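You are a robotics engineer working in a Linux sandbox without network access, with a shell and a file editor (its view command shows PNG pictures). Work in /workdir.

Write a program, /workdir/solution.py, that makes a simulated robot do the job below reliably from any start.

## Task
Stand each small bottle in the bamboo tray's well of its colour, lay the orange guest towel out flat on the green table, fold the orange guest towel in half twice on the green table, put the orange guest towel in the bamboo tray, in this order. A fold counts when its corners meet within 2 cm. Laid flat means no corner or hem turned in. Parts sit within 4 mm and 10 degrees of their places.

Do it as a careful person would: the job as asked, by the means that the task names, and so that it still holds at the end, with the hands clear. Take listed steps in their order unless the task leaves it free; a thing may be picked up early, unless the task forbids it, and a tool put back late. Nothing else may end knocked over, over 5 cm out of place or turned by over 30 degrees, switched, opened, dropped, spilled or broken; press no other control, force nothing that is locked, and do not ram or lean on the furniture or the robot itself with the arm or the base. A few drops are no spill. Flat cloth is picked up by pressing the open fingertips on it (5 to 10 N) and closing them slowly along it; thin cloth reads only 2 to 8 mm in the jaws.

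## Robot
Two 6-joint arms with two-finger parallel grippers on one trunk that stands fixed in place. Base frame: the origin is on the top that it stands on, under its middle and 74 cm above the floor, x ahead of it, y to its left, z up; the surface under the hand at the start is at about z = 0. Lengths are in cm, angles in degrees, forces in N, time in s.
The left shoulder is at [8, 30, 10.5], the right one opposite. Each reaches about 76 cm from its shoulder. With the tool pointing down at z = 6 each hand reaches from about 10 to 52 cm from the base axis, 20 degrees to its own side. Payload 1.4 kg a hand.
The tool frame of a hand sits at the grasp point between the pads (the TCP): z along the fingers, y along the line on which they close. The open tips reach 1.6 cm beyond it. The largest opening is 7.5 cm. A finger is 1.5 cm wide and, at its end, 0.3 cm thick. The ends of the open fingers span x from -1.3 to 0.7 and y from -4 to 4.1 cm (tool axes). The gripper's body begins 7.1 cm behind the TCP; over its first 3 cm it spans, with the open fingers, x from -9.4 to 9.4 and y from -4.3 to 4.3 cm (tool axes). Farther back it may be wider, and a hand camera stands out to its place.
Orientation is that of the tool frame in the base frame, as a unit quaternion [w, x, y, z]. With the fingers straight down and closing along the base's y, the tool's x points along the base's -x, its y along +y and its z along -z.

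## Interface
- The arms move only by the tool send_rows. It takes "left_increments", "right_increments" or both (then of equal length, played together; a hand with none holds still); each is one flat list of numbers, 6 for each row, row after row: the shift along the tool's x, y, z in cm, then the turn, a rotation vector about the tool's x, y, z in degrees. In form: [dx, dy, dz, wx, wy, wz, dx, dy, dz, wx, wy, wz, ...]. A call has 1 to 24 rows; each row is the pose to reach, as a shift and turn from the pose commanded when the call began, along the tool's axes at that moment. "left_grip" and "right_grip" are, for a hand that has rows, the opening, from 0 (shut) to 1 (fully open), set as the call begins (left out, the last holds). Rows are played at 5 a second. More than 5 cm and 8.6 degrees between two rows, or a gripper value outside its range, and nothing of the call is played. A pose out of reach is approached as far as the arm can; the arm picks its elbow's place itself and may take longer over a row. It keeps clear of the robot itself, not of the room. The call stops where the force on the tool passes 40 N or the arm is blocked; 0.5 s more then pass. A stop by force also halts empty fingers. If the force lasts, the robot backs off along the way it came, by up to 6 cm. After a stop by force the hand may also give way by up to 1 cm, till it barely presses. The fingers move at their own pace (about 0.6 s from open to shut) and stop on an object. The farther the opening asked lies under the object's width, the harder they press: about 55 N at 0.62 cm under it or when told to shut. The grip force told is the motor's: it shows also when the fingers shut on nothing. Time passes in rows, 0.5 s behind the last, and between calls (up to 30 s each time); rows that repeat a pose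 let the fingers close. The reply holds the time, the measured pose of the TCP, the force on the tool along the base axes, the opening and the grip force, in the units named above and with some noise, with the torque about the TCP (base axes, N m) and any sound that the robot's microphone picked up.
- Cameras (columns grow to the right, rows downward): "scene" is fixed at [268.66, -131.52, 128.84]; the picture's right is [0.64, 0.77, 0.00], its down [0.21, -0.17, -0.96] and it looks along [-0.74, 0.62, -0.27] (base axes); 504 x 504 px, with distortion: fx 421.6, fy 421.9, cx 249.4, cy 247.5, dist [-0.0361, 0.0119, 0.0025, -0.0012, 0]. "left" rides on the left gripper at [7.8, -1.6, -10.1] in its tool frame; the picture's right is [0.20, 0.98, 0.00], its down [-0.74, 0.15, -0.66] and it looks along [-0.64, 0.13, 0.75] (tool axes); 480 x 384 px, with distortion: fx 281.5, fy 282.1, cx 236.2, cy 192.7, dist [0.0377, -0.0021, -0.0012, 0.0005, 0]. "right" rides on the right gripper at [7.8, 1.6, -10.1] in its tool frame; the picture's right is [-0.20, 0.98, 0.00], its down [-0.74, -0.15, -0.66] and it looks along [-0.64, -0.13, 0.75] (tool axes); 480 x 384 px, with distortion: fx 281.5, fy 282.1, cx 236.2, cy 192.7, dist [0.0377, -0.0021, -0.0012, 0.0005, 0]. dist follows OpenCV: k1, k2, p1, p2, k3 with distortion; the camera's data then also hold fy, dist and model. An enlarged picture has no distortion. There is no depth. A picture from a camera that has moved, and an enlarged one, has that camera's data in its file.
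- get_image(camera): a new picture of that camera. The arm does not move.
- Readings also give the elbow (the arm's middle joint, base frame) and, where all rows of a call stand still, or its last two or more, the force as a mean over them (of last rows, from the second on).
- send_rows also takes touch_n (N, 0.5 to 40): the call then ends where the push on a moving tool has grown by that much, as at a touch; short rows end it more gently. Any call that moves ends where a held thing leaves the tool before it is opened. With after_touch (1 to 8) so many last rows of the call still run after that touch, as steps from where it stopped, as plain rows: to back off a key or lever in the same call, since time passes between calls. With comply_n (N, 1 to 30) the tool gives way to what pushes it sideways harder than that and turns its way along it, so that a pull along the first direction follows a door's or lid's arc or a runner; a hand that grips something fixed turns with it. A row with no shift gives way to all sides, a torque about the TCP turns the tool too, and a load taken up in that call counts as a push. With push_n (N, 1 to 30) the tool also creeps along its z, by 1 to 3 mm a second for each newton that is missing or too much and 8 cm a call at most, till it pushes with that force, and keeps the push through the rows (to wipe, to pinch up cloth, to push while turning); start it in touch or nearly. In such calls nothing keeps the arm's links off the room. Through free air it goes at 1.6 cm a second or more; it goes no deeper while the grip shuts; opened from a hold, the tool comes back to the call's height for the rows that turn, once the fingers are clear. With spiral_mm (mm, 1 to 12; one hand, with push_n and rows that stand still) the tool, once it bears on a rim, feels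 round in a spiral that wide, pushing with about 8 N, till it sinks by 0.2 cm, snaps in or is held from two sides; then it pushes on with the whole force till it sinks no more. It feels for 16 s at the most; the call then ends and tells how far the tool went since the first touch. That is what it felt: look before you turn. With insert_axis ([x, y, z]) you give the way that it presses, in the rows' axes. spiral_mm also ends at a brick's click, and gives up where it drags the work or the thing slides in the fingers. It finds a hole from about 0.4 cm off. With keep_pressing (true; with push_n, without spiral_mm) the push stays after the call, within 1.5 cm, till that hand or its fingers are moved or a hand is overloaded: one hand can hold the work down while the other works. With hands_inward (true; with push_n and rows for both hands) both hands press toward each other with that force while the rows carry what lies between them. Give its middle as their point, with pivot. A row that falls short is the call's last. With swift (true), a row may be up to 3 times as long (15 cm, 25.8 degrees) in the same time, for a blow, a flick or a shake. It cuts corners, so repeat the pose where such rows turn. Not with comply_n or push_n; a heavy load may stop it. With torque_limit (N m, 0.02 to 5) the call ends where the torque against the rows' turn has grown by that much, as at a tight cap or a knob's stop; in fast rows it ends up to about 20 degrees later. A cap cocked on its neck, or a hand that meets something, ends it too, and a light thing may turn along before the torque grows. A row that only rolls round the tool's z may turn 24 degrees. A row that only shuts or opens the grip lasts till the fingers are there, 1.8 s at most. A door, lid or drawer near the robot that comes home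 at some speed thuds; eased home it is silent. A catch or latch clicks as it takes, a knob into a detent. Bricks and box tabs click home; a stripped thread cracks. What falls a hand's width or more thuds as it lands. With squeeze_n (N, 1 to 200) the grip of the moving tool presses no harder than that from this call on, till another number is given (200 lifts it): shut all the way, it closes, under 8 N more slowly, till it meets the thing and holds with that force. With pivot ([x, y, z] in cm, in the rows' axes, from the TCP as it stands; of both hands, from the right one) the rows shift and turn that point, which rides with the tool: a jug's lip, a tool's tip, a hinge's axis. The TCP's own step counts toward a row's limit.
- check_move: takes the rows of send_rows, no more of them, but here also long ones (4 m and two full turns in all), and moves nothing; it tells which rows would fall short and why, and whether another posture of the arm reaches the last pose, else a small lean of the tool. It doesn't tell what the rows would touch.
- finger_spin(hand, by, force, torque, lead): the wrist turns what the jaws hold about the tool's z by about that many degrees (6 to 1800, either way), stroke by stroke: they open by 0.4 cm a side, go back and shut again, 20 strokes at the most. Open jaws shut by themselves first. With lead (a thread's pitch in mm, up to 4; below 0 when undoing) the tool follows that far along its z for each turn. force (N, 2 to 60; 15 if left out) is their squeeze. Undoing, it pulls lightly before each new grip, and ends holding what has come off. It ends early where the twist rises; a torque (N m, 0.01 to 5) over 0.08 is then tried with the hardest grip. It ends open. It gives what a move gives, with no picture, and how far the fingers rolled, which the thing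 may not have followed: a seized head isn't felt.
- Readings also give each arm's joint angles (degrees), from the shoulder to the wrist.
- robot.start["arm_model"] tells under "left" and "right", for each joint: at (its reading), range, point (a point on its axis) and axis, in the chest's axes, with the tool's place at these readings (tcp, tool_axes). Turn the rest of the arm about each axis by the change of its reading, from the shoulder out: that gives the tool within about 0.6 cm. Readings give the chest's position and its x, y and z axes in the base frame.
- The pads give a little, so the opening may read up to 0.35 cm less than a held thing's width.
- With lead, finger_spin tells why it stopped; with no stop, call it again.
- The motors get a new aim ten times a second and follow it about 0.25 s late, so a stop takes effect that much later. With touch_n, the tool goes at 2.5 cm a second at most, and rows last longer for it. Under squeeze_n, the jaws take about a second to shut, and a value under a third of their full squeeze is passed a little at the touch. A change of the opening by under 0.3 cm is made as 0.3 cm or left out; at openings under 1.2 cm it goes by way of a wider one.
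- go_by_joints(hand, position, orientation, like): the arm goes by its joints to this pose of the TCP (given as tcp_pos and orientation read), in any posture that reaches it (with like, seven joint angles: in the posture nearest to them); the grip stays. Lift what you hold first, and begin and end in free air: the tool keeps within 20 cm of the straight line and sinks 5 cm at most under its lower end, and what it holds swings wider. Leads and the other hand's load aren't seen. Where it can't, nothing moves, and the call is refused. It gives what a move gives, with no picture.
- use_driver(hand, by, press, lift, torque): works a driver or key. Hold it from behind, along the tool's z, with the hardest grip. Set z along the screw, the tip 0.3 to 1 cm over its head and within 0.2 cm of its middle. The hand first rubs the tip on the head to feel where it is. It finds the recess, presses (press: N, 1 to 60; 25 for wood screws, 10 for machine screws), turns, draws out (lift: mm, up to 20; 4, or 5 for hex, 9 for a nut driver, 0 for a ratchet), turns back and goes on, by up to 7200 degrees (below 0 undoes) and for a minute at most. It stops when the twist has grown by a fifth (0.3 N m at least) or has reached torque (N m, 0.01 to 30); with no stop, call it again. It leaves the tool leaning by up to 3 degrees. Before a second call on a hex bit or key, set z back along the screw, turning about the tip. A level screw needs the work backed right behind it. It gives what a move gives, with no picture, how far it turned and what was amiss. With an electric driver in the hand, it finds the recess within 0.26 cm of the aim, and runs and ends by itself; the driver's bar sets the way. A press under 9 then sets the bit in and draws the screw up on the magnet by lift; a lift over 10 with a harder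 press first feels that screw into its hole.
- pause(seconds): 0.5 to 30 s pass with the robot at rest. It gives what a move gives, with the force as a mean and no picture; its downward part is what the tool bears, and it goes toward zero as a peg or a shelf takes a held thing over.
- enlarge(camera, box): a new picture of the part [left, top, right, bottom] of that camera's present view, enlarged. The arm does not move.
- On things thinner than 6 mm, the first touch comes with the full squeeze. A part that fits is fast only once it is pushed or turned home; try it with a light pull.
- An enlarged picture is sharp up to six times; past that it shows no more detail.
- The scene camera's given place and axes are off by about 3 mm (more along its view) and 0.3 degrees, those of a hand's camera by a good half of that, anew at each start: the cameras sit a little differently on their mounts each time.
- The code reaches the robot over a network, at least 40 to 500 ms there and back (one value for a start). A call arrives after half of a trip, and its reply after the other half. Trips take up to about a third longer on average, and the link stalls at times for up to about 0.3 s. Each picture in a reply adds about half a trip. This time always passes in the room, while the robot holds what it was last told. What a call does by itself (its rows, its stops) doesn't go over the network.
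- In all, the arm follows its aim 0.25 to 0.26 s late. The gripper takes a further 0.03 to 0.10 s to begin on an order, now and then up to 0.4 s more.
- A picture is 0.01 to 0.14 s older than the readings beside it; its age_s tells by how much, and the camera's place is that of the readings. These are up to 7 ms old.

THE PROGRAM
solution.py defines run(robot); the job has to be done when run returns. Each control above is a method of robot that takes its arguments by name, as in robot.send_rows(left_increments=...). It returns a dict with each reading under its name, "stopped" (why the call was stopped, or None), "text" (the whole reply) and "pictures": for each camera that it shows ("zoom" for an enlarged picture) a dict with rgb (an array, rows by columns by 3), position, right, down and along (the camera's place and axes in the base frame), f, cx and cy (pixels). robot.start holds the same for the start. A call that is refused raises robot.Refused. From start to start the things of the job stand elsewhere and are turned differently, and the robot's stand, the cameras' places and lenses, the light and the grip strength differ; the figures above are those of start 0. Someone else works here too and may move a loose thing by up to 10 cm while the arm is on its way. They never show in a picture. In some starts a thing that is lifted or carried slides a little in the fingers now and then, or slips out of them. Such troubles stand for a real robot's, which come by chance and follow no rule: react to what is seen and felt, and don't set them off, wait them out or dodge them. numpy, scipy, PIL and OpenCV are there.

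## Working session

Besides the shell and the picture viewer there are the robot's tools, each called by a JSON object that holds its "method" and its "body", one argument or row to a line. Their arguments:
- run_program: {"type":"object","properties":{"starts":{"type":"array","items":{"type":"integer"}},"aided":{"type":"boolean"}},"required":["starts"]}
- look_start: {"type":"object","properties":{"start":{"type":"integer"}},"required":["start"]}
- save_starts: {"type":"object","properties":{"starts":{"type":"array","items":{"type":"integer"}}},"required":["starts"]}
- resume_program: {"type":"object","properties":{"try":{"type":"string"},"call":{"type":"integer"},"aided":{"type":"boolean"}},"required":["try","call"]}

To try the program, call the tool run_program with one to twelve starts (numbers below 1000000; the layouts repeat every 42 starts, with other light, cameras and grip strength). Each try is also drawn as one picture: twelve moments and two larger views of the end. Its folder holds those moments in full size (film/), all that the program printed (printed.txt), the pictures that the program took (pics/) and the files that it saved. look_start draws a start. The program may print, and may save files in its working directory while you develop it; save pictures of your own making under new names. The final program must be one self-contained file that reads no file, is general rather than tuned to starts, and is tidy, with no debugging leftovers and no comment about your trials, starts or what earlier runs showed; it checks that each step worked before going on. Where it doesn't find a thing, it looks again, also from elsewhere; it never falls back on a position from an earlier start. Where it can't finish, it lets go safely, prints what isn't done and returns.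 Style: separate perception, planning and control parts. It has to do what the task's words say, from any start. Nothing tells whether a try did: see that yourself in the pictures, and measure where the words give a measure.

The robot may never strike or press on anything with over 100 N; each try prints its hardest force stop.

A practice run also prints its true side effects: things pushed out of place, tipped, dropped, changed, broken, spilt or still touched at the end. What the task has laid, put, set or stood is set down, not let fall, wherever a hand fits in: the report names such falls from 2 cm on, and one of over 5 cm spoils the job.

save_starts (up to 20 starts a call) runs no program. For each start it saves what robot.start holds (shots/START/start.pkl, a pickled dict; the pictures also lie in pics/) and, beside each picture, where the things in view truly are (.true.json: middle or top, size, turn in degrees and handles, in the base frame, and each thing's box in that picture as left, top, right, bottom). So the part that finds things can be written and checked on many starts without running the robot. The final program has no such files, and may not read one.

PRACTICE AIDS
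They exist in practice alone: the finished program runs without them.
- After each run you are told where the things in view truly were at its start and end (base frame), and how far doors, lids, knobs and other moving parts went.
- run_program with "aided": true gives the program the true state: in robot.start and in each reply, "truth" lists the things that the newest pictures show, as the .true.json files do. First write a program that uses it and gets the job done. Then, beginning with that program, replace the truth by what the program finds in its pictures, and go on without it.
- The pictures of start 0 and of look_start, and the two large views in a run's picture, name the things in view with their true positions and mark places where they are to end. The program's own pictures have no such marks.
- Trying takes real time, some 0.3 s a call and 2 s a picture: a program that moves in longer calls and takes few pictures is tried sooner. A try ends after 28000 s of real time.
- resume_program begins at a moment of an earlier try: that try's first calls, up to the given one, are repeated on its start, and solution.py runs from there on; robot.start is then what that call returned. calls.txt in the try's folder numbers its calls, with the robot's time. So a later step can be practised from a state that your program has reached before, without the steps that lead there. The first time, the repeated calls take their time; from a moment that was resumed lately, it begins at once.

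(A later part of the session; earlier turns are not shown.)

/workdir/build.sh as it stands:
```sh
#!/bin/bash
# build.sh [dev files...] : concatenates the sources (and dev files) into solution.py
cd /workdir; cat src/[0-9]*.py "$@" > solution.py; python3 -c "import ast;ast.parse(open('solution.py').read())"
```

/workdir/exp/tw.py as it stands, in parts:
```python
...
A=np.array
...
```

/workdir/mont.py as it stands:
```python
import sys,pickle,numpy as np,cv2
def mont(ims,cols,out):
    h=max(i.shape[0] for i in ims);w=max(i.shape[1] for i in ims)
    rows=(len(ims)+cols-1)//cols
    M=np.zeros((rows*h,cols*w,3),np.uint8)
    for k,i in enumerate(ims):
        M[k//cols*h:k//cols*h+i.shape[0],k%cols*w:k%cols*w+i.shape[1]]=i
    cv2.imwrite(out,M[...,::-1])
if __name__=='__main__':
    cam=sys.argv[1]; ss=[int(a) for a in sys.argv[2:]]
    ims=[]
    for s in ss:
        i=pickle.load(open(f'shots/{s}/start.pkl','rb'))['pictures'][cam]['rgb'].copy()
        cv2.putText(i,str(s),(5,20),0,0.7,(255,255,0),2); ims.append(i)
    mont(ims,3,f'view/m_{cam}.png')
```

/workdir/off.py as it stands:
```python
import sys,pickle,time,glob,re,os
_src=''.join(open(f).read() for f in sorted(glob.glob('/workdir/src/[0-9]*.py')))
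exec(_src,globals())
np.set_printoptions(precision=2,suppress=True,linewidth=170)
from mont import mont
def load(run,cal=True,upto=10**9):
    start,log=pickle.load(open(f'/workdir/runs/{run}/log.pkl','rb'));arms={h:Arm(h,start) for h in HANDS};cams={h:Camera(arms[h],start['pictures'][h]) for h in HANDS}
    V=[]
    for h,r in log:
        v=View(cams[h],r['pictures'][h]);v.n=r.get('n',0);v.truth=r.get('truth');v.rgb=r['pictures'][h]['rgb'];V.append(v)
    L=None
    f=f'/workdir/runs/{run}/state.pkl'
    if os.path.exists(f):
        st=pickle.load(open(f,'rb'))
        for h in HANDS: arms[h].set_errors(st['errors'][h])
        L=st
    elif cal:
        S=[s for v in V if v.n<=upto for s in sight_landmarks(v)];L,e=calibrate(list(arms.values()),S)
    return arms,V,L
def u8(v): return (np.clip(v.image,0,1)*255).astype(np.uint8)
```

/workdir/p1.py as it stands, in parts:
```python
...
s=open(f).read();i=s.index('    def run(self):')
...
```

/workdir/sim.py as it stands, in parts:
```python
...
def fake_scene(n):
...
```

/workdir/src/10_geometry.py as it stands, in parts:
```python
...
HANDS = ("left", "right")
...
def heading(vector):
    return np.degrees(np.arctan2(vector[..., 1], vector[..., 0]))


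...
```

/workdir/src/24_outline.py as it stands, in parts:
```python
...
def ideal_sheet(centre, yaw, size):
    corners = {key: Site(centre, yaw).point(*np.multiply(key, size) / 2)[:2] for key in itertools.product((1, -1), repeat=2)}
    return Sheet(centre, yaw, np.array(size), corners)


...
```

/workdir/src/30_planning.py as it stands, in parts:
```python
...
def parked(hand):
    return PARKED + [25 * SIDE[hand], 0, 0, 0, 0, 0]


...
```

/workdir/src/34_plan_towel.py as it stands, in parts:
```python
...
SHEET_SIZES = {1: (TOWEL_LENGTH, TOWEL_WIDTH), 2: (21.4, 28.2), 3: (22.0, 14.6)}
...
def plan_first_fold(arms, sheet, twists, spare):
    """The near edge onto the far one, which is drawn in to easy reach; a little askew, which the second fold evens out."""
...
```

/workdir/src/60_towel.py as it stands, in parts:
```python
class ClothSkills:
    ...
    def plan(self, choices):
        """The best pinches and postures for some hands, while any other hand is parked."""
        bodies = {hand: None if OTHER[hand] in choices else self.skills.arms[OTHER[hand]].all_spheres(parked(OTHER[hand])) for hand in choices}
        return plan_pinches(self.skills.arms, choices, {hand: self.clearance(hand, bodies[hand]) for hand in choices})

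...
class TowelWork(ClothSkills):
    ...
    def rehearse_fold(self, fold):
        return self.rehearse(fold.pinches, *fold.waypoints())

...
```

```bash
cd /workdir && for s in 47 48 51 52 54 55 57 60 61 63 70 74; do echo "== $s"; cut -c1-200 runs/064_start$s/printed.txt | head -12; done; cat t40.py; cat sim.py
```

```text
== 47
site [35.  1.] 0
  c2+1 c3+1 w 0.4 0.4 span 31.4 n96 t200 S0>0 0.85
  c2+1 c1+1 w 0.26 0.26 span 24.0 n136 t288 S0>1 1.0 sz [43.4 27.6] rag 0.4
  fold 6 w 0.26 0.33  n173 t370 S1>2 0.52 sz [21.5 28.2] rag 0.5 at [41. -0.] 3 off (0.0 -1.3) (0.6 -1.5) d 1.7
w 0.73  n207 t437 S2>2 0.53 sz [21.2 28.2] rag 0.5 at [34.  0.] 29 off (-0.0 -1.3) (0.4 -1.5) d 1.6
  fold 0 w 0.43 0.49  n254 t525 S2>3 0.28 sz [22.5 14.6] rag 0.9 at [38. -6.] 31 off (0.0 -1.2) (0.2 -1.0) (0.5 1.0) d 2.2
  packet n256 BR (10.2 -6.3) TR (0.0 -1.2) TL (0.2 -1.0) BL (0.5 1.0) z 0.3 0.7 1.7 2.1 top 3.8 d 2.2
  CP 5.1/1.4/0 w 0.92 | lift 0.0 0.1 -0.0 | end 0.1 0.0 -0.1 x -0.1 -0.0 -0.1
  CP 6.3/1.4/0 w 0.89 | lift 0.0 0.0 0.0 | end 0.0 0.0 -0.1 x 0.0 -0.1 0.2
  CP 5.1/1.4/0.6 w 0.89 | lift 0.0 0.1 0.2 | end -0.0 0.0 0.0 x -0.0 0.1 -0.0
  packet n347 BR (10.3 -6.0) TR (-0.1 -1.1) TL (0.3 -1.0) BL (0.6 0.8) z 0.3 0.6 1.7 2.2 top 3.7 d 2.0
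H 6
== 48
site [34.5  0. ] 0
  c2+1 c3+1 w 0.0 0.42 SB the pinch did not take the towel n73 t127 S0>0 0.27
  c2+4 c0+6 w 0.28 0.25 span 31.5 n122 t222 S0>0 0.39
  c3+4 c1+1 w 0.39 0.25 span 31.7 n174 t326 S0>0 0.37
  c1+0 c2+1 w 0.31 0.31 span 23.2 n219 t420 S0>0 0.97 sz [43.4 26.2] rag 2.1
== 51
site [34.5  0. ] 0
  c2+1 c3+1 w 0.32 0.41 span 31.5 n87 t180 S0>0 0.8
  c2+1 c1+1 w 0.32 0.32 span 24.0 n127 t263 S0>1 1.0 sz [43.7 27.4] rag 0.4
  fold 6 w 0.23 0.26  n155 t328 S1>2 0.52 sz [21.1 28.5] rag 0.4 at [37. -5.] -3 off (-0.1 -1.2) (0.4 -1.7) d 1.7
w 0.43  n181 t385 S2>2 0.52 sz [21.5 28.4] rag 0.6 at [31. -5.] 22 off (-0.4 -1.2) (-0.3 1.7) d 1.7
  fold 0 w 0.46 0.46  n218 t455 S2>3 0.28 sz [22.9 14.4] rag 1.2 at [ 35. -11.] 20 off (-0.4 -1.1) (0.1 -0.8) (0.4 0.6) d 1.9
  packet n220 BR (10.2 -6.5) TR (-0.4 -1.1) TL (0.1 -0.8) BL (0.4 0.6) z 0.3 0.7 1.9 2.1 top 3.1 d 1.9
  CP 6.3/1.4/0 w 1.1 | lift 0.0 -0.1 0.0 | end 0.0 -0.1 0.1 x 0.0 -0.0 0.1
  CP 5.1/1.4/0.6 w 0.84 | lift 0.0 0.1 1.2 | end -0.1 -0.0 0.7 x -0.0 0.0 0.1
  CP 5.1/1.4/0 w 1.01 | lift 0.0 0.0 0.1 | end 0.0 0.0 0.1 x -0.1 -0.0 -0.1
  packet n302 BR (10.2 -6.5) TR (-0.5 -1.2) TL (0.1 -0.9) BL (0.6 1.5) z 0.3 0.7 1.8 2.0 top 3.4 d 2.9
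H 17
== 52
site [37.5 -5.5] 0
  c2+6 c3+1 w 0.44 0.41 span 31.6 n97 t167 S0>0 0.68
  c2+6 c1+0 w 0.3 0.18 span 18.9 n133 t241 S0>0 0.6
  c3+5 c0+2 w 0.0 0.3 SB the pinch did not take the towel n161 t291 S0>0 0.57
  c2+12 c1+11 w 0.0 0.37 SB the pinch did not take the towel n192 t346 S0>0 0.6
== 54
site [34.5  0. ] 0
  c2+6 c3+1 w 0.43 0.43 span 31.5 n100 t166 S0>0 0.73
  c2+5 c1+0 w 0.35 0.24 span 19.6 n142 t248 S0>0 0.65
  c3+4 c0+2 w 0.46 0.3 span 23.6 n182 t328 S0>0 0.92 sz [41.2 25.5] rag 2.9
  c3+0 c0+1 w 0.27 0.27 span 26.8 n227 t418 S0>1 1.0 sz [43.4 28.1] rag 0.7
  fold 6 w 0.27 0.24  n258 t486 S1>2 0.52 sz [21.8 28.7] rag 1.3 at [40. -0.] 4 off (-0.2 -1.5) (-0.1 -2.8) d 2.8
w 0.81  n286 t534 S2>2 0.52 sz [21.7 28.4] rag 0.6 at [34.  0.] 29 off (-0.1 -1.4) (-0.5 -2.7) d 2.8
  fold 0 STOPPED 296 stopped in row 3 (left hand): the held thing left the tool; the commanded pose is now the 
w 0.46 0.43  n323 t593 S2>3 0.28 sz [22.2 14.5] rag 0.5 at [38. -5.] 31 off (-0.0 -1.2) (0.2 -1.0) (0.4 0.5) d 1.8
  packet n325 BR (10.4 -6.5) TR (-0.0 -1.2) TL (0.2 -1.0) BL (0.4 0.5) z 0.3 0.8 1.5 2.2 top 3.2 d 1.8
  CP 5.1/1.4/0.6 STOPPED 333 stopped in row 3 (left hand): the held thing left the tool; the commanded pose is now the 
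w 0.89 | lift 0.1 0.0 0.4 | end 0.0 -0.1 0.2 x 0.1 0.2 0.1
== 55
site [38.  -7.5] 0
  c2+1 c3+6 w 0.27 0.28 span 30.8 n112 t198 S0>0 0.6
  c2+1 c1+2 w 0.22 0.28 span 26.0 n158 t296 S0>1 0.99 sz [43.6 27.5] rag 0.9
FAILED 158 Setback("the hands can't fold the towel where it lies") ['run:2778', 'halve:2419']
== 57
site [34.5  0. ] 0
  c2+5 c0+5 w 0.28 0.42 span 31.7 n102 t171 S0>0 0.39
  c0+1 c3+1 w 0.24 0.35 span 15.5 n145 t268 S0>0 0.74
  c1+1 c2+2 w 0.21 0.32 span 26.4 n192 t358 S0>1 1.0 sz [43.  27.4] rag 0.7
  fold 7 w 0.24 0.24  n220 t418 S1>2 0.52 sz [21.7 28.3] rag 0.7 at [37. -3.] -5 off (-0.3 -1.4) (0.5 -1.8) d 1.8
w 0.66  n245 t462 S2>2 0.52 sz [21.3 28.4] rag 0.5 at [30. -3.] 28 off (-0.3 -1.2) (0.4 -1.8) d 1.8
  fold 0 w 0.42 0.42  n284 t523 S2>3 0.28 sz [21.9 14.6] rag 0.5 at [33. -9.] 27 off (-0.3 -1.2) (0.1 -1.4) (0.2 1.2) d 2.5
  packet n286 BR (10.8 -6.3) TR (-0.3 -1.2) TL (0.1 -1.4) BL (0.2 1.2) z 0.3 0.8 1.4 2.3 top 3.3 d 2.5
  CP 5.1/1.4/0 w 0.84 | lift 0.0 0.0 0.0 | end 0.0 0.0 -0.0 x -0.0 -0.0 -0.1
  CP 5.1/2.3/0 w 0.66 | lift 0.0 0.1 0.1 | end -0.1 -0.0 -0.0 x -0.0 0.0 -0.0
  CP 5.1/1.4/0 w 0.91 | lift 0.0 0.1 0.1 | end 0.0 0.0 -0.0 x 0.2 0.1 0.0
  packet n368 BR (10.5 -6.3) TR (-0.2 -1.3) TL (0.1 -1.4) BL (0.1 1.1) z 0.3 0.8 1.4 2.3 top 3.2 d 2.5
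== 60
site [34.5  0. ] 0
  c2+1 c3+1 w 0.23 0.4 span 31.6 n104 t178 S0>0 0.83
  c2+2 c1+1 w 0.32 0.29 span 23.7 n144 t254 S0>1 1.0 sz [43.6 27.6] rag 0.4
  fold 5 w 0.23 0.25  n172 t314 S1>2 0.54 sz [21.1 28.2] rag 0.4 at [39. -3.] -1 off (0.1 -0.5) (-0.4 -1.0) d 1.1
w 0.45  n197 t360 S2>2 0.52 sz [21.4 28. ] rag 0.5 at [32. -2.] 25 off (-0.1 -0.5) (0.9 0.7) d 1.1
  fold 0 STOPPED 207 stopped in row 3 (left hand): the held thing left the tool; the commanded pose is now the 
w 0.4 0.68  n238 t426 S2>3 0.28 sz [22.  14.5] rag 1.3 at [35. -8.] 25 off (-0.2 -0.6) (-2.0 -1.9) (-0.8 -0.7) d 2.8
  packet n240 BR (11.2 -5.5) TR (-0.2 -0.6) TL (-2.0 -1.9) BL (-0.8 -0.7) z 0.3 0.9 1.1 2.0 top 3.1 d 2.8
  CP 4.1/1.2/0 w 0.65 | lift -0.0 -0.0 0.5 | end -0.0 -0.0 0.5 x 0.1 0.1 0.0
  CP 5.1/1.4/0.6 w 0.85 | lift -0.0 0.5 0.9 | end -0.0 0.4 0.7 x -0.1 0.3 0.1
  CP 4.1/1.2/0 w 0.79 | lift 0.0 0.0 0.0 | end 0.1 0.0 0.1 x -0.0 -0.1 0.0
  packet n322 BR (11.5 -6.2) TR (-0.3 -0.5) TL (-1.7 -1.5) BL (-0.6 0.6) z 0.3 0.9 1.3 1.8 top 3.1 d 2.4
== 61
site [34.5  0. ] 0
  c2+1 c3+1 w 0.66 0.4 span 31.6 n96 t192 S0>0 0.8
  c2+1 c1+1 w 0.76 0.26 span 23.7 n133 t279 S0>1 0.99 sz [43.5 27.3] rag 0.5
  fold 3 w 0.26 0.26  n161 t347 S1>2 0.51 sz [21.1 28.1] rag 0.3 at [40. -1.] 2 off (-0.0 -0.7) (0.4 -0.9) d 1.0
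w 0.63  n186 t396 S2>2 0.52 sz [21.1 28. ] rag 0.6 at [34. -0.] 29 off (-0.1 -0.8) (0.5 -1.0) d 1.1
  fold 0 STOPPED 196 stopped in row 3 (left hand): the held thing left the tool; the commanded pose is now the 
w 0.43 0.46  n226 t470 S2>3 0.28 sz [21.8 14.3] rag 0.3 at [38. -6.] 29 off (-0.0 -0.7) (-0.1 -1.4) (-0.5 0.8) d 2.3
  packet n228 BR (10.9 -6.3) TR (-0.0 -0.7) TL (-0.1 -1.4) BL (-0.5 0.8) z 0.3 0.8 1.3 2.1 top 3.5 d 2.3
  CP 6.3/1.4/0 w 1.58 | lift 0.0 0.1 0.0 | end 0.0 0.1 -0.1 x 0.0 0.0 0.2
  CP 5.1/0.8/0 w 0.89 | lift -0.0 0.0 -0.0 | end -0.1 -0.1 -0.1 x -0.0 -0.0 0.0
  CP 6.3/1.4/0 w 0.89 | lift 0.0 0.1 0.0 | end 0.0 0.1 0.0 x -0.1 -0.1 0.0
  packet n310 BR (10.8 -6.3) TR (-0.1 -0.7) TL (-0.0 -1.3) BL (-0.3 0.6) z 0.3 0.8 1.3 2.1 top 3.7 d 1.9
== 63
site [34.5  0. ] 0
  c2+1 c3+1 w 0.21 0.42 span 31.6 n102 t177 S0>0 0.68
  c2+1 c1+1 w 0.0 0.36 SB the pinch did not take the towel n130 t226 S0>0 0.76
  c3+2 c0+4 w 0.42 0.3 span 20.2 n173 t306 S0>0 0.75
  c2+1 c1+2 w 0.27 0.27 span 25.2 n215 t391 S0>1 1.0 sz [43.4 27.6] rag 0.4
  fold 6 w 0.24 0.27  n243 t451 S1>2 0.52 sz [21.1 28.4] rag 0.3 at [39. -5.] 3 off (-0.5 -1.6) (0.2 -1.6) d 1.6
w 0.42  n268 t496 S2>2 0.52 sz [21.  28.2] rag 0.7 at [31. -3.] 24 off (-0.7 -1.6) (0.2 -1.6) d 1.7
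  fold 0 w 0.45 0.63  n312 t567 S2>3 0.28 sz [21.9 14.9] rag 0.4 at [35. -9.] 21 off (-0.6 -1.5) (0.2 -1.6) (0.0 0.6) d 2.2
  packet n314 BR (10.9 -5.9) TR (-0.6 -1.5) TL (0.2 -1.6) BL (0.0 0.6) z 0.3 0.4 1.1 2.2 top 3.9 d 2.2
  CP 5.1/2.3/0 w 0.63 | lift 0.0 0.0 0.1 | end 0.0 0.0 0.1 x 0.0 -0.0 -0.2
  CP 5.1/1.4/0 w 0.9 | lift 0.1 0.1 0.1 | end 0.1 -0.1 0.1 x -0.2 -0.1 0.1
  CP 5.1/2.3/0 w 0.75 | lift -0.0 0.1 0.1 | end 0.0 0.1 0.2 x -0.0 -0.2 -0.2
== 70
site [28. -4.] -9
  c2+6 c3+2 w 0.47 0.37 span 31.6 n104 t185 S0>0 0.74
  c2+5 c1+2 w 0.0 0.35 SB the pinch did not take the towel n132 t237 S0>0 0.75
  c3+2 c0+0 w 0.25 0.23 span 26.9 n179 t334 S0>1 1.0 sz [43.5 27.7] rag 0.4
  fold 6 w 0.25 0.24  n217 t406 S1>2 0.52 sz [21.4 28.4] rag 0.9 at [33. -9.] -8 off (-0.6 -0.7) (0.7 -2.6) d 2.7
w 0.64  n244 t460 S2>2 0.52 sz [21.5 28.4] rag 0.8 at [ 28. -10.] 20 off (-0.4 -1.4) (0.4 -2.3) d 2.3
  fold 0 STOPPED 254 stopped in row 3 (left hand): the held thing left the tool; the commanded pose is now the 
w 0.32 0.6 SB the towel is not where it was n304 t556 S2>0 0.45 sz [27.3 20.3] rag 2.1 at [23. -9.] -24 off (-27.1 -2.7) (1.3 -0.4) (-8.2 -5.7) d 28.5
== 74
site [ 35.  -21.5] 15
  c2+4 c0+9 w 0.32 0.38 span 31.5 n103 t247 S0>0 0.41
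  SHAKE  c1+6 w 0.42  n142 t331 S0>0 0.36
  SHAKE  c3+7 w 0.42  n183 t433 S0>0 0.44
  c0+2 c1+2 SB the left arm was stopped on its way n207 t489 S0>0 0.44
from sim import *
class FW(TowelWork):
    def shift_seen(s,hand,point,guess=np.zeros(2),reach=2,edges=None): return guess
    def sheet(s): return s.S
    def take(s,grips,exact=True):
        super().take(grips,exact);s.note+=' ['+' '.join('%s%d/%d'%(h[0],*np.round([y[0],norm(y[1:])])) for h in grips for y in [yaw_and_slant(s.skills.pose(h)[1])])
    def carry(s,ways,*a,**k):
        super().carry(ways,*a,**k)
        for h,p in s.skills.log[-1].items(): poly(s.im,fingertips(*s.skills.arms[h].pose(p)),(0,0,255) if h=='left' else (0,0,0))
    def let_go(s,away):
        s.note+=' >'+'/'.join('%d'%norm(yaw_and_slant(s.skills.pose(h)[1])[1:]) for h in s.held)+']';super().let_go(away)
for n in eval(sys.argv[1]):
    t=time.time();k,sc=fake_scene(n);W=FW(k,sc);S=W.site=plan_site(k.arms.values(),sc.table);W.note=f'{n} {S.centre} {S.yaw}'
    W.S=ideal_sheet(S.centre,S.yaw,SHEET_SIZES[1]);W.im=canvas(sc,W.note);stage=1
    try:
        for i in range(5):
            poly(W.im,outline(W.S,W.S.size),[0,(255,60,0),(255,255,0),(255,255,255)][stage],True)
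            [0,W.halve,W.quarter,W.stow][stage]();W.S=W.expected[0];W.note+=f' {W.S.centre.round()} {W.S.yaw:.0f}'
            for h in HANDS: k.q[h]=parked(h)
            k.w=dict.fromkeys(HANDS,.4)
            if stage==3: break
            stage={2:2,4:3}[W.expected[1]]
    except Setback as e: W.note+=f' FAIL{stage} {e}'
    print(W.note,f'{time.time()-t:.0f}s',flush=True);cv2.imwrite(f'view/L{n:02d}.png',W.im[...,::-1])
"""offline scene from the true layout"""
from fake import *
import lay
def fake_scene(n):
    L=lay.layout(n);cells=MAP_CELLS[...,:2]
    def box(c,w,l,yaw):
        q=np.abs(Site(A(c[:2],float),yaw).local(cells));return (q[...,0]<w/2)&(q[...,1]<l/2)
    top=box(L['table'],69,119,0);b,g=L['bam'],L['grey']
    stuff=box(b['centre'],*b['size'][:2],b['yaw'])|box(g['centre'],*g['size'][:2],g['yaw'])|box((6,30),7,20,0)|box((6,-30),7,20,0)|(norm(cells)<7)
    T=TableMap.__new__(TableMap);T.room=distance_from(~top|stuff);T.inside=distance_from(~top);T.clutter=Block(TRAY_TOP,distance_from(top&stuff))
    al=direction(b['yaw']-90);al*=np.sign(al[0]);tr=Tray.__new__(Tray);tr.along=al;tr.centre=A(b['centre'][:2]);tr.bed=tr.centre+BED_OFFSET*al;tr.block=Block(TRAY_TOP,tr.side_distance);tr.walls=Block(TRAY_TOP, lambda points: np.maximum(tr.side_distance(points), -tr.bed_distance(points)))
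    tr.wells={c:at_height(tr.centre-14*al+across(al)*4.1*(i-2),2.6) for i,c in enumerate(COLOURS)}
    k=Fake();sc=Scene(k);sc.table,sc.tray=T,tr;sc.bottles={c:Bottle(at_height(w,.6),UP) for c,w in tr.wells.items()};sc.mask=top*1+stuff;sc.find_tray=lambda:0
    return k,sc
def canvas(sc,title=''):
    im=np.ascontiguousarray(A([[40,40,40],[150,175,140],[200,140,60]],np.uint8)[sc.mask][::-1,::-1][:,25:-45]);im=cv2.resize(im,None,fx=1.2,fy=1.2)
    cv2.putText(im,title,(2,12),0,.42,(255,255,255),1);return im
def px(P): P=A(P);return np.round(np.stack([(344-25-(P[...,1]+84)*2)*1.2,(149-(P[...,0]+6)*2)*1.2],-1)).astype(np.int32)
def poly(im,P,col,closed=False): cv2.polylines(im,[px(P)],closed,col,1)
def outline(S,size): return S.point(A([1,1,-1,-1])*size[0]/2,A([1,-1,-1,1])*size[1]/2)
```

```bash
cd /workdir && export OMP_NUM_THREADS=1 && cat lm.py fake.py && ./build.sh && (python t40.py 'range(0,21)' > /tmp/t40a.txt 2>&1 & python t40.py 'range(21,42)' > /tmp/t40b.txt 2>&1; wait); cut -c1-190 /tmp/t40a.txt /tmp/t40b.txt
```

```text
import sys,cv2
from mont import mont
L=eval(sys.argv[1]);mont([cv2.resize(cv2.imread(f'view/L{n:02d}.png'),None,fx=1.3,fy=1.3)[...,::-1] for n in L],4,'view/m.png')
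"""kinematic stand-in for the robot, to test plans offline"""
from off import *
A=np.array
class Fake(Skills):
    def __init__(s,n=1):
        class R: pass
        r=R();r.start=pickle.load(open(f'/workdir/shots/{n}/start.pkl','rb'));super().__init__(r)
        s.q={h:PARKED+[25*SIDE[h],0,0,0,0,0] for h in HANDS};s.w=dict.fromkeys(HANDS,.4);s.log=[]
    def joints(s,h): return s.q[h]
    def width(s,h): return s.w[h]
    def follow(s,paths,pace=0,grips=None,**o):
        for h,p in paths.items(): s.q[h]=p[-1]
        s.log.append(paths);return True
    def play(s,rows,grips=None,**o): return s.follow(rows)
class NoScene:
    def blocks(s): return []
def rect(S,a,l,sa,sl):
    return Corner(S.point(a,l)[:2],A([-sa*direction(S.yaw),-sl*across(direction(S.yaw))]),A([30,28.]),0)
def rep(k,W,tag):
    P=k.log[-1];g=min(k.arms[h].clearance(P[h],[],k.arms[OTHER[h]].all_spheres(P[OTHER[h]] if OTHER[h] in P else k.q[OTHER[h]],3.6),3.6,floor=-1.5).min() for h in P)
    print(tag,f'gap {g:.1f}',*(f'{h[0]} m {Arm.joint_margin(P[h]).min():.0f} dq {np.abs(np.diff(P[h],axis=0)).max():.0f} q {P[h][-1].round().astype(int)} ys {yaw_and_slant(k.pose(h)[1]).round().astype(int)}' for h in P))
_pc=plan_carrying
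import builtins
def plan_carrying_dbg(arms,starts,tips,yaws,gaps):
    P=_pc(arms,starts,tips,yaws,gaps);G=gaps(P)
    for i in range(0,len(P),2): print(tips[i,:,2].round(),P[i].round().astype(int).tolist(),G[i].round(1))
    return P
def dbg(): _pc.__globals__["plan_carrying"]=plan_carrying_dbg
0 [37.  -3.5] 0 [l-120/5 r120/9 >4/0] [39. -4.] 0 [l-90/9 >0] [33. -3.] 26 [l25/12 r27/22 >19/13] [36. -9.] 26 [l26/16 >1] [36. 31.] 23 8s
1 [36.5 -2.5] 0 [l-120/9 r120/5 >4/0] [39. -2.] 0 [l-89/12 >0] [35. -3.] 25 [l25/9 r27/29 >25/11] [38. -9.] 25 [l25/16 >1] [40. 29.] 12 7s
2 [37.  -4.5] 0 [l-120/12 r120/3 >4/0] [38. -4.] 0 [l-90/8 >0] [35. -6.] 24 [l-156/12 r26/29 >21/21] [ 38. -12.] 24 [l24/16 >1] [45. 26.] 8 6s
3 [34.5  0. ] 0 [l-120/5 r120/9 >4/1] [40.  0.] 0 [l-90/8 >0] [33.  1.] 30 [l29/12 r31/22 >17/11] [36. -5.] 30 [l30/16 >0] [45. 35.] -5 5s
4 [32. -3.] -6 [l54/3 r114/5 >9/0] [37. -4.] -6 [l-96/8 >0] [32. -5.] 25 [l-155/9 r26/18 >18/18] [ 35. -11.] 25 [l25/16 >0] [36. 27.] -21 5s
5 [35.5  1.5] 0 [l-120/3 r120/12 >2/2] [40.  2.] 0 [l-90/8 >0] [32.  3.] 31 [l31/12 r33/22 >12/12] [35. -3.] 31 [l31/16 >0] [35. 35.] 7 5s
6 [34.5  0. ] 0 [l-120/5 r120/9 >4/1] [40.  0.] 0 [l-90/8 >0] [33.  1.] 30 [l29/12 r31/22 >17/11] [36. -5.] 30 [l30/16 >0] [39. 32.] -10 6s
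7 [38. -7.] 0 [l-120/5 r120/5 >5/0] [37. -7.] 0 [l-90/8 >0] [34. -9.] 24 [l-156/8 r26/25 >23/22] [ 37. -15.] 24 [l24/16 >0] [41. 22.] -10 6s
8 [34.5  0. ] 0 [l-120/5 r120/9 >4/1] [40.  0.] 0 [l-90/8 >0] [35. -2.] 36 [l-144/8 r38/25 >17/16] [39. -8.] 36 [l36/16 >0] [36. 28.] 1 6s
9 [34.5  0. ] 0 [l-120/5 r120/9 >4/1] [40.  0.] 0 [l-90/8 >0] [33.  1.] 30 [l29/12 r31/22 >17/11] [36. -5.] 30 [l30/16 >0] [34. 35.] -3 6s
10 [37.  -5.5] 0 [l-120/3 r120/9 >5/0] [38. -6.] 0 [l-90/8 >0] [35. -7.] 24 [l-156/12 r26/29 >22/22] [ 38. -13.] 24 [l24/16 >0] [38. 24.] -7 7s
11 [38.  8.] 0 [l-120/5 r120/5 >0/5] [38.  8.] 0 [l-90/8 >0] [32.  6.] 36 [l35/15 r37/15 >11/10] [36.  0.] 36 [l36/16 >1] [39. 44.] 18 6s
12 [34.5  0. ] 0 [l-120/5 r120/9 >4/1] [40.  0.] 0 [l-90/8 >0] [33.  1.] 30 [l29/12 r31/22 >17/11] [36. -5.] 30 [l30/16 >0] [33. 36.] -5 6s
13 [38. -7.] 0 [l-120/12 r120/5 >5/0] [37. -7.] 0 [l-90/8 >0] [31. -6.] 24 [l-156/8 r25/18 >20/17] [ 34. -13.] 24 [l24/16 >1] [41. 24.] -18 6s
14 [37. -5.] 0 [l-120/12 r120/3 >4/0] [38. -5.] 0 [l-90/9 >0] [36. -8.] 27 [l-153/15 r29/37 >23/22] [ 39. -14.] 27 [l27/16 >0] [45. 23.] 1 5s
15 [34.5  0. ] 0 [l-120/5 r120/9 >4/1] [40.  0.] 0 [l-90/8 >0] [33.  1.] 30 [l29/12 r31/22 >17/11] [36. -5.] 30 [l30/16 >0] [37. 33.] -17 5s
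16 [38.  8.] 0 [l-120/5 r120/5 >0/5] [38.  8.] 0 [l-90/8 >0] [29.  9.] 33 [l33/8 r36/37 >10/8] [32.  3.] 33 [l33/16 >0] [34. 42.] -14 4s
17 [34.5  0. ] 0 [l-120/5 r120/9 >4/1] [40.  0.] 0 [l-90/9 >0] [35. -0.] 28 [l28/8 r30/33 >23/10] [38. -7.] 28 [l28/16 >0] [42. 31.] 1 6s
18 [34.5  0. ] 0 [l-120/5 r120/9 >4/1] [40.  0.] 0 [l-90/8 >0] [35. -0.] 28 [l27/12 r29/22 >23/10] [38. -7.] 28 [l28/16 >1] [38. 33.] 13 6s
19 [34.5  0. ] 0 [l-120/5 r120/12 >4/1] [40.  0.] 0 [l-90/8 >0] [35. -0.] 28 [l27/9 r30/29 >23/10] [38. -7.] 28 [l28/16 >0] [33. 31.] 6 8s
20 [ 34.5 -18. ] 21 [l-99/16 r-39/12 >8/0] [ 37. -17.] 21 [l21/9 r23/29 >48/8] [ 40. -24.] 21 [l-158/22 >18] [35. 18.] -18 5s
21 [34.5  0. ] 0 [l-120/5 r120/9 >4/1] [40.  0.] 0 [l-90/9 >0] [35. -2.] 36 [l-144/8 r38/25 >17/16] [39. -8.] 36 [l36/16 >0] [46. 30.] 5 7s
22 [38.  -8.5] 0 [l-120/3 r-60/12 >5/5] [36. -8.] 0 [l-90/8 >0] [30. -8.] 24 [l-157/9 r24/15 >21/17] [ 33. -14.] 24 [l24/16 >0] [38. 22.] -17 6s
23 [32.  0.] 0 [l-120/3 r120/12 >3/0] [40.  0.] 0 [l-90/8 >0] [32.  1.] 30 [l29/12 r31/22 >15/11] [36. -5.] 30 [l30/16 >0] [37. 32.] -7 6s
24 [37.5 -6.5] 0 [l-120/3 r120/9 >5/0] [37. -6.] 0 [l-90/8 >0] [34. -8.] 24 [l-156/9 r26/29 >22/22] [ 37. -14.] 24 [l24/16 >0] [35. 24.] -12 7s
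25 [34.5  0. ] 0 [l-120/5 r120/9 >4/1] [40.  0.] 0 [l-90/8 >0] [33.  1.] 30 [l29/9 r31/22 >16/11] [36. -5.] 30 [l30/16 >0] [38. 32.] -16 6s
26 [34. -1.] 0 [l-120/5 r120/9 >4/0] [40. -1.] 0 [l-90/8 >0] [36. -4.] 34 [l-145/9 r36/29 >22/17] [ 40. -10.] 34 [l34/16 >0] [39. 26.] 4 5s
27 [34.5  0. ] 0 [l-120/5 r120/9 >4/1] [40.  0.] 0 [l-90/8 >0] [33.  1.] 30 [l29/15 r30/15 >16/11] [36. -5.] 30 [l30/16 >0] [38. 39.] -9 6s
28 [31.5 -1.5] 0 [l-120/16 r120/5 >3/0] [39. -2.] 0 [l-90/8 >0] [36. -5.] 34 [l-145/15 r37/37 >21/18] [ 40. -11.] 34 [l34/16 >0] [37. 24.] 2 6s
29 [38.  12.5] 0 [l60/12 r120/3 >4/5] [35. 12.] 0 [l-90/8 >0] [30.  9.] 39 [l39/12 r41/22 >10/11] [35.  3.] 39 [l39/16 >0] [34. 53.] 2 5s
30 [32.  0.] 0 [l-120/3 r120/12 >3/0] [40.  0.] 0 [l-90/8 >0] [32.  1.] 30 [l29/12 r31/22 >15/11] [36. -5.] 30 [l30/16 >0] [41. 32.] 2 6s
31 [34.5  0. ] 0 [l-120/5 r120/9 >4/1] [40.  0.] 0 [l-90/9 >0] [35. -2.] 36 [l-144/8 r38/25 >17/16] [39. -8.] 36 [l36/16 >0] [44. 30.] 0 6s
32 [ 35.  -20.5] 15 [l-105/12 r-45/12 >8/0] [ 30. -22.] 15 [l14/12 r16/22 >48/7] [ 32. -29.] 15 [r15/16 >14] [32. 11.] -7 6s
33 [37.5 -7. ] 0 [l-120/5 r-60/3 >4/6] [36. -7.] 0 [l-90/8 >0] [33. -9.] 26 [l-154/8 r28/25 >23/20] [ 36. -15.] 26 [l26/16 >0] [34. 22.] -7 6s
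34 [38.   7.5] 0 [l-120/5 r120/12 >0/4] [38.  8.] 0 [l-90/8 >0] [30.  7.] 36 [l35/12 r38/22 >10/9] [34.  1.] 36 [l36/16 >0] [35. 40.] -1 5s
35 [33.   0.5] 0 [l-120/3 r120/12 >2/0] [40.  0.] 0 [l-90/8 >0] [31.  2.] 33 [l32/15 r34/15 >11/10] [34. -4.] 33 [l33/16 >0] [39. 39.] 6 8s
36 [37.5 -6.5] 0 [l-120/3 r120/9 >5/0] [37. -6.] 0 [l-90/8 >0] [34. -8.] 24 [l-156/9 r26/29 >22/22] [ 37. -14.] 24 [l24/16 >0] [41. 23.] -9 6s
37 [37.5  7. ] 0 [l60/3 r120/3 >7/4] [38.  7.] 0 [l-90/8 >0] [30.  8.] 31 [l31/8 r34/37 >10/9] [33.  2.] 31 [l31/16 >2] [35. 56.] 6 5s
38 [38.  7.] 0 [l-120/5 r120/12 >0/3] [38.  7.] 0 [l-90/8 >0] [30.  6.] 36 [l35/15 r37/15 >10/9] [34.  1.] 36 [l36/16 >0] [39. 45.] 11 5s
39 [38. 14.] 0 [l60/12 r120/3 >3/5] [34. 14.] 0 [l-90/8 >7] [29. 14.] 28 [l30/33 r30/37 >10/8] [32.  7.] 28 [l28/16 >1] [27. 58.] -12 6s
40 [34.5  0. ] 0 [l-120/5 r120/9 >4/1] [40.  0.] 0 [l-90/8 >0] [33.  1.] 30 [l29/15 r30/15 >16/11] [36. -5.] 30 [l30/16 >0] [41. 37.] 12 6s
41 [37.   5.5] 0 [l-120/3 r120/12 >0/4] [39.  6.] 0 [l-90/8 >0] [32.  5.] 34 [l33/15 r35/15 >11/10] [36. -1.] 34 [l34/16 >0] [32. 51.] 18 5s
```

```bash
cd /workdir && python lm.py '[13,32,20,28,22,29,39,37,4,7,33,11]' && ls runs/064_start55/pics | tail -20; ls runs/064_start74/pics | grep o_
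```

```text
079_left.png
080_right.json
080_right.png
132_right.json
132_right.png
135_right.json
135_right.png
140_left.json
140_left.png
141_right.json
141_right.png
179_right.json
179_right.png
184_right.json
184_right.png
188_right.json
188_right.png
o_060.png
o_112.png
o_158.png
o_051.png
o_103.png
o_142.png
o_183.png
o_207.png
```

View /workdir/view/m.png

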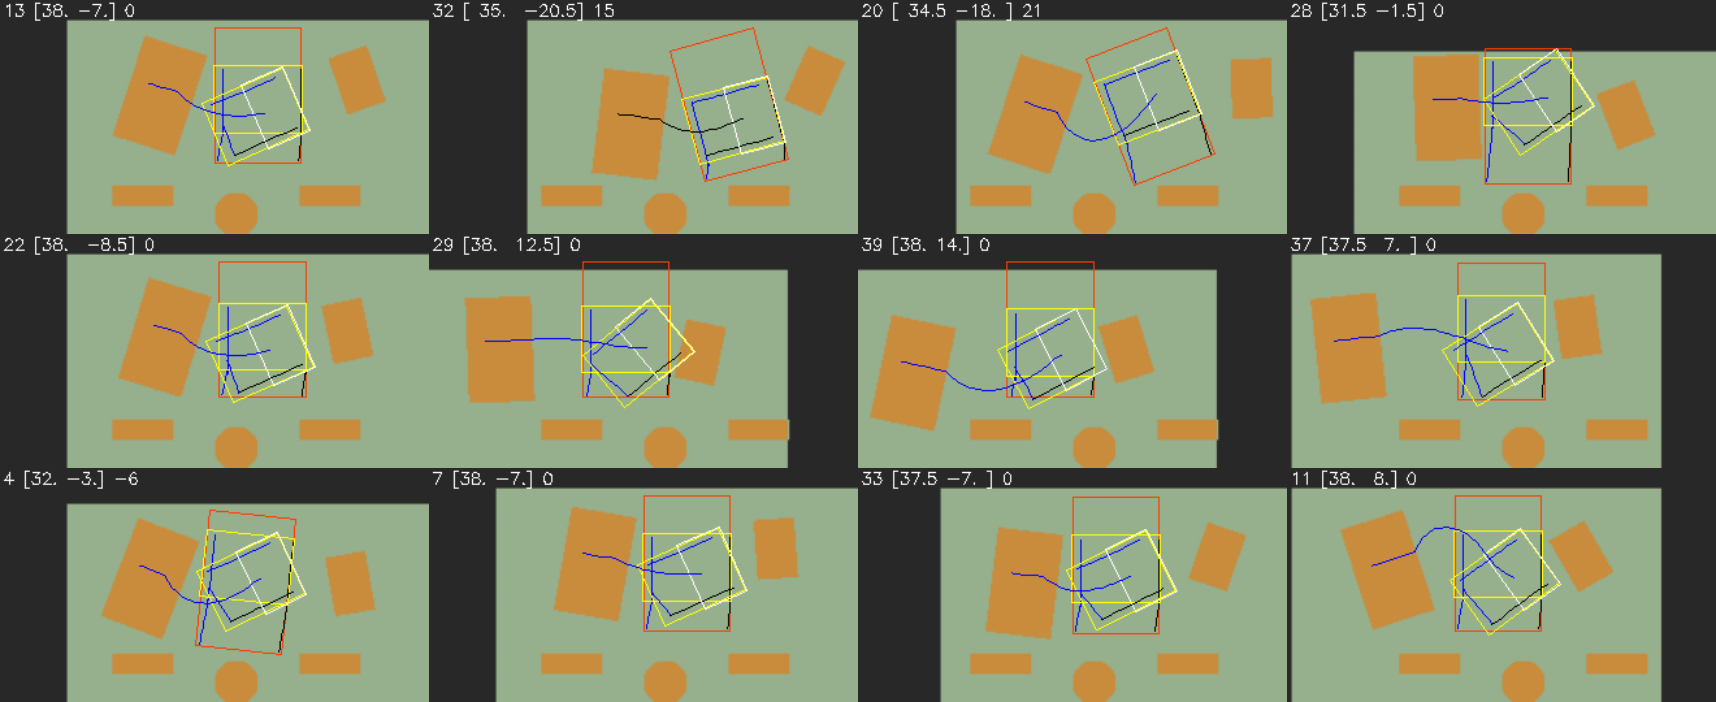

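```bash
cd /workdir && cat > t70.py <<'EOF'
from sim import *
class FW(TowelWork):
    def sheet(s): return s.S
def sheet_of(C):
    C=A(C,float);c=C.mean(0);far=C[np.argsort(C[:,0])[2:]].mean(0);return ideal_sheet(c,heading(far-c),SHEET_SIZES[1])
for n,C in ((13,[(52.4,-28),(10.1,-21.3),(14.5,5),(57.2,-1)]),(32,[(50.3,-2.9),(8.5,-15.1),(16.5,-40.7),(58,-29.2)])):
    k,sc=fake_scene(n);W=FW(k,sc);S=sheet_of(C);print(n,S.centre,S.yaw)
    for h in HANDS:k.q[h]=parked(h)
    for tw in ((30,30),(45,30),(30,45),(60,30),(30,60),(15,15),(0,0),(45,45),(75,30),(30,75),(90,30),(30,90),(60,60),(90,90)):
        f=plan_first_fold(k.arms,S,dict(zip(HANDS,tw)),0)
        one=[W.plan({h:[(f.pinches[h],0)]})[1] for h in HANDS];g,c=W.plan({h:[(f.pinches[h],0)] for h in HANDS})
        print(tw,np.round(one),round(c,0) if g else None,g and W.rehearse_fold(f) is not None,f.pull)
EOF
export OMP_NUM_THREADS=1; python t70.py; sed -n 150,348p src/10_geometry.py
```

```text
13 [ 33.55 -11.32] -8.497801008837083
(30, 30) [ 3. inf] None None 13.0
(45, 30) [ 4. inf] None None 13.0
(30, 45) [ 3. inf] None None 13.0
(60, 30) [ 4. inf] None None 12.0
(30, 60) [ 3. inf] None None 13.0
(15, 15) [ 2. inf] None None 14.0
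(0, 0) [ 1. inf] None None 14.0
(45, 45) [ 4. inf] None None 13.0
(75, 30) [ 4. inf] None None 12.0
(30, 75) [ 3. inf] None None 13.0
(90, 30) [ 3. inf] None None 11.0
(30, 90) [ 3. inf] None None 13.0
(60, 60) [ 4. inf] None None 12.0
(90, 90) [ 3. inf] None None 11.0
32 [ 33.33 -21.98] 15.8817844351332
(30, 30) [ 7. 39.] 45.0 True 16.0
(45, 30) [ 6. 39.] 45.0 True 14.0
(30, 45) [ 7. 34.] 39.0 True 16.0
(60, 30) [ 7. 39.] 45.0 True 13.0
(30, 60) [ 7. 11.] 16.0 True 16.0
(15, 15) [29. 19.] 29.0 True 17.0
(0, 0) [inf  4.] 32.0 True 17.0
(45, 45) [ 6. 34.] 40.0 True 14.0
(75, 30) [11. 39.] 45.0 True 13.0
(30, 75) [7. 3.] 9.0 True 16.0
(90, 30) [28. 39.] 44.0 True 13.0
(30, 90) [7. 3.] 8.0 True 16.0
(60, 60) [ 7. 11.] 16.0 True 13.0
(90, 90) [28.  3.] 8.0 True 13.0

@dataclass
class Block:
    """An upright obstacle on the table, given by its height and the level distance from it."""
    height: float
    side_distance: Callable

    def distance(self, points):
        beside, above = self.side_distance(points), points[..., 2] - self.height
        return np.hypot(np.maximum(beside, 0), np.maximum(above, 0)) + np.minimum(np.maximum(beside, above), 0)

    def without(self, other, margin):
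        """This block, less what lies within a margin of another."""
        return Block(self.height, lambda points: np.maximum(self.side_distance(points), margin - other.side_distance(points)))


@dataclass
class Bottle:
    """The middle of a bottle's foot and its axis: in the base frame, or in that of the hand that holds it."""
    foot: np.ndarray
    axis: np.ndarray

    def point(self, height):
        return self.foot + np.multiply.outer(height, self.axis)

    @property
    def cap(self):
        return self.point(BOTTLE_HEIGHT)

    @property
    def stands(self):
        return self.axis[2] > 0.95

    def block(self):
        spine = self.point(np.linspace(0, BOTTLE_HEIGHT, 1 if self.stands else 7))[:, :2]
        height = self.cap[2] if self.stands else max(self.foot[2], self.cap[2]) + BOTTLE_RADIUS
        return Block(height, lambda points: norm(points[..., None, :2] - spine).min(axis=-1) - BOTTLE_RADIUS)


def bottle_under(cap):
    return Bottle(cap - BOTTLE_HEIGHT * UP, UP)


MAST = np.array([[0, 0, 1, 7.0]] + [[-0.16 * z, 0, z, 4.0] for z in range(6, 60, 5)] + [[-9, 0, 63, 7.0]])


def sphere_gap(first, second):
    """Least gap between two sets of spheres (x, y, z, radius), for each leading index."""
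    first, second = first[..., :, None, :], second[..., None, :, :]
    return (norm(first[..., :3] - second[..., :3]) - first[..., 3] - second[..., 3]).min(axis=(-2, -1))


class Arm:
    """One arm's kinematics. Joints: swing, shoulder, elbow, wrist pitch, wrist lean, roll.

    The true angles differ from the motors' readings by offsets and by a sag under gravity, which
    the readings make up for in the home posture only, and the camera sits a little off its
    stated place. The calibration estimates these errors.
    """

    def __init__(self, hand, start):
        self.hand = hand
        self.side = SIDE[hand]
        self.base = np.array([6.0, 30.0 * self.side, 10.5])
        self.set_errors(np.zeros(len(ERROR_SPREAD)))
        place, axes = tool_reading(start, hand)
        picture = start["pictures"][hand]
        self.camera_place = (picture["position"] - place) @ axes
        self.camera_axes = axes.T @ picture_axes(picture)

    def set_errors(self, errors):
        """Takes the errors in units of ERROR_SPREAD."""
        self.errors = errors
        self.offsets, shift, self.mount_shift, self.mount_turn, sag = np.split(errors * ERROR_SPREAD, [6, 9, 12, 15])
        self.softness = JOINT_SOFTNESS * (1 + sag)
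        self.shift = shift + self.read_pose(HOME)[0] - self.read_pose(HOME + self.deflection(HOME))[0]

    def deflection(self, joints):
        """True angles less readings."""
        upper, fore, hand = np.moveaxis(np.radians(np.cumsum(joints[..., 1:4], -1) - [0, 90, 180]), -1, 0)
        wrist = -1.5 * np.sin(hand)
        elbow = wrist + 5.3 * np.cos(fore) + 1.5 * np.sin(fore)
        lean = -0.7 * np.sin(np.radians(joints[..., 4])) * np.cos(hand)
        torques = np.stack([0 * hand, elbow + 8.8 * np.sin(upper), elbow, wrist, lean, 0 * hand], -1)
        return self.offsets + self.softness * torques

    def true_links(self, joints):
        return [(place + self.shift, axes) for place, axes in self.links(joints + self.deflection(joints))]

    def links(self, angles):
        """Places and orientations along the arm, from the shoulder to the TCP."""
        angles = np.asarray(angles, float)
        swing = turn(2, angles[..., 0])
        upper = swing @ turn(1, angles[..., 1])
        fore = upper @ turn(1, angles[..., 2] - 90)
        wrist = fore @ turn(1, angles[..., 3] - 90)
        hand = wrist @ turn(0, angles[..., 4]) @ turn(2, angles[..., 5])
        shoulder = self.base + SHOULDER_OFFSET * swing[..., 0]
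        elbow = shoulder + UPPER_ARM * upper[..., 2]
        pitch = elbow + fore @ FOREARM
        centre = pitch - WRIST_DROP * wrist[..., 2]
        return [(shoulder, upper), (elbow, fore), (centre, wrist), (centre + hand @ WRIST_TO_TCP, hand @ FINGERS_DOWN)]

    def read_pose(self, joints):
        """The TCP's pose as the robot reckons it."""
        return self.links(joints)[-1]

    def pose(self, joints):
        """The TCP's true pose at these joint readings."""
        return self.true_links(joints)[-1]

    def camera(self, joints):
        place, axes = self.pose(joints)
        return (place + axes @ (self.camera_place + self.mount_shift),
                axes @ from_rotvec(self.mount_turn) @ self.camera_axes)

    def picture_joints(self, picture):
        axes = picture_axes(picture) @ self.camera_axes.T
        return self.read_joints(picture["position"] - axes @ self.camera_place, axes)

    def read_joints(self, place, axes):
        """Inverse of read_pose; out of reach, the elbow comes out beyond its range."""
        hand = axes @ FINGERS_DOWN
        centre = place - hand @ WRIST_TO_TCP - self.base
        swing = heading(centre)
        local = turn(2, -swing) @ hand
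        pitch = np.arctan2(local[..., 0, 2], local[..., 2, 2])
        lean = -np.arcsin(np.clip(local[..., 1, 2], -1, 1))
        roll = np.arctan2(local[..., 1, 0], local[..., 1, 1])
        out = norm(centre[..., :2]) - SHOULDER_OFFSET + WRIST_DROP * np.sin(pitch)
        up = centre[..., 2] + WRIST_DROP * np.cos(pitch)
        fore = norm(FOREARM)
        cosine = (out ** 2 + up ** 2 - UPPER_ARM ** 2 - fore ** 2) / (2 * UPPER_ARM * fore)
        bend = np.arccos(np.clip(cosine, -1, 1))
        shoulder = np.arctan2(out, up) - np.arctan2(fore * np.sin(bend), UPPER_ARM + fore * np.cos(bend))
        elbow = bend + np.arctan2(FOREARM[2], FOREARM[0]) - np.maximum(cosine - 1, 0)
        rest = np.stack([shoulder, elbow, pitch + np.pi - shoulder - elbow, lean, roll], -1)
        return np.concatenate([swing[..., None], np.degrees(rest)], -1)

    def solve(self, place, axes):
        """Joint readings at which the TCP truly has this pose."""
        angles = self.read_joints(place - self.shift, axes)
        return angles - self.deflection(angles - self.offsets)

    def reach(self, place, axes):
        """Like solve, but the fingers lean away from the shoulder as far as the joints need."""
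        place = np.asarray(place, float)
        outward = turn(2, heading(place - self.base))
        leans = turn(1, -np.arange(0.0, 120.0)).reshape((-1,) + (1,) * (place.ndim - 1) + (3, 3))
        joints = self.solve(place, outward @ leans @ np.swapaxes(outward, -1, -2) @ axes)
        least = np.minimum(self.joint_margin(joints), 2).argmax(axis=0)
        return np.take_along_axis(joints, least[None, ..., None], 0)[0]

    @staticmethod
    def joint_margin(joints):
        return np.minimum(joints - JOINT_LOW, JOINT_HIGH - joints).min(axis=-1)

    def spheres(self, joints, opening=FULL_OPENING, load=()):
        """Spheres covering the arm's links, its wrist and its hand with a load (tool frame)."""
        shoulder, elbow, wrist, tool = self.true_links(joints)
        jaw = opening / 2
        fingers = [[x, sign * (jaw + y), z, radius] for sign in (-1, 1) for x, y, z, radius in (
            (-0.2, 0.1, 1.0, 0.6), (-0.6, 0.4, -0.8, 1.0), (-1.4, 0.7, -3.2, 1.8),
            (-4.6, 0.3, -4.6, 1.6), (-8.0, 0.0, -5.4, 1.5))]
        body = [[-4.4, 0, -9.0, 4.8], [-4.4, 0, -13.0, 3.3], [3.0, -self.side, -11.0, 1.0], [*self.camera_place, 2.2]]

        def carried(frame, local):
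            local = np.array(local, float)
            centres = frame[0][..., None, :] + local[:, :3] @ np.swapaxes(frame[1], -1, -2)
            return at_radius(centres, local[:, 3])

        post = carried(shoulder, [[0, 0, z, radius] for z, radius in ((0, 4.9), (5, 3.5), (10, 3.5), (15, 3.5), (20, 4.2), (28.5, 7.6))])
        foot = np.array([[0, 0, 4.0, 5.4], [0, 6.5, 1, 5.9], [0, -6.5, 1, 5.9]]) + [*self.base[:2], 0, 0]
        foot = np.broadcast_to(foot, post.shape[:-2] + foot.shape)
        fore = carried(elbow, [[x, 0, 5.6, radius] for x, radius in ((0, 3.5), (6, 5.2), (12, 3.6), (18.5, 3.6), (24.3, 4.6))])
        motors = carried(wrist, [[0, 0, 2.5, 3.8], [6.5, 0, 0, 3.7]])
        return np.concatenate([foot, post, fore], -2), motors, carried(tool, fingers + body + list(load))

    def all_spheres(self, joints, opening=FULL_OPENING):
        return np.concatenate(self.spheres(joints, opening), -2)

    def clearance(self, joints, blocks=(), neighbour=None, opening=FULL_OPENING, load=(), floor=0.0):
        """Least gap to the arm itself, the mast, the other arm's spheres, blocks and a floor."""
        links, motors, hand = self.spheres(joints, opening, load)
        front = np.concatenate([motors, hand], -2)
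        moving = np.concatenate([links[..., 5:, :], front], -2)
        gaps = [sphere_gap(hand, links), sphere_gap(motors, links[..., :9, :]), sphere_gap(moving, MAST),
                (front[..., 2] - front[..., 3]).min(-1) - floor,
                ((self.links(joints)[2][0] - self.base)[..., :2] * direction(joints[..., 0])).sum(-1) - 4]
        if neighbour is not None:
            gaps.append(sphere_gap(moving, neighbour) - 1.0)
        gaps += [(block.distance(front) - front[..., 3]).min(-1) for block in blocks]
        return np.min(gaps, axis=0)


def at_radius(centres, radii):
    return np.concatenate([centres, np.broadcast_to(radii, centres.shape[:-1])[..., None]], -1)
```

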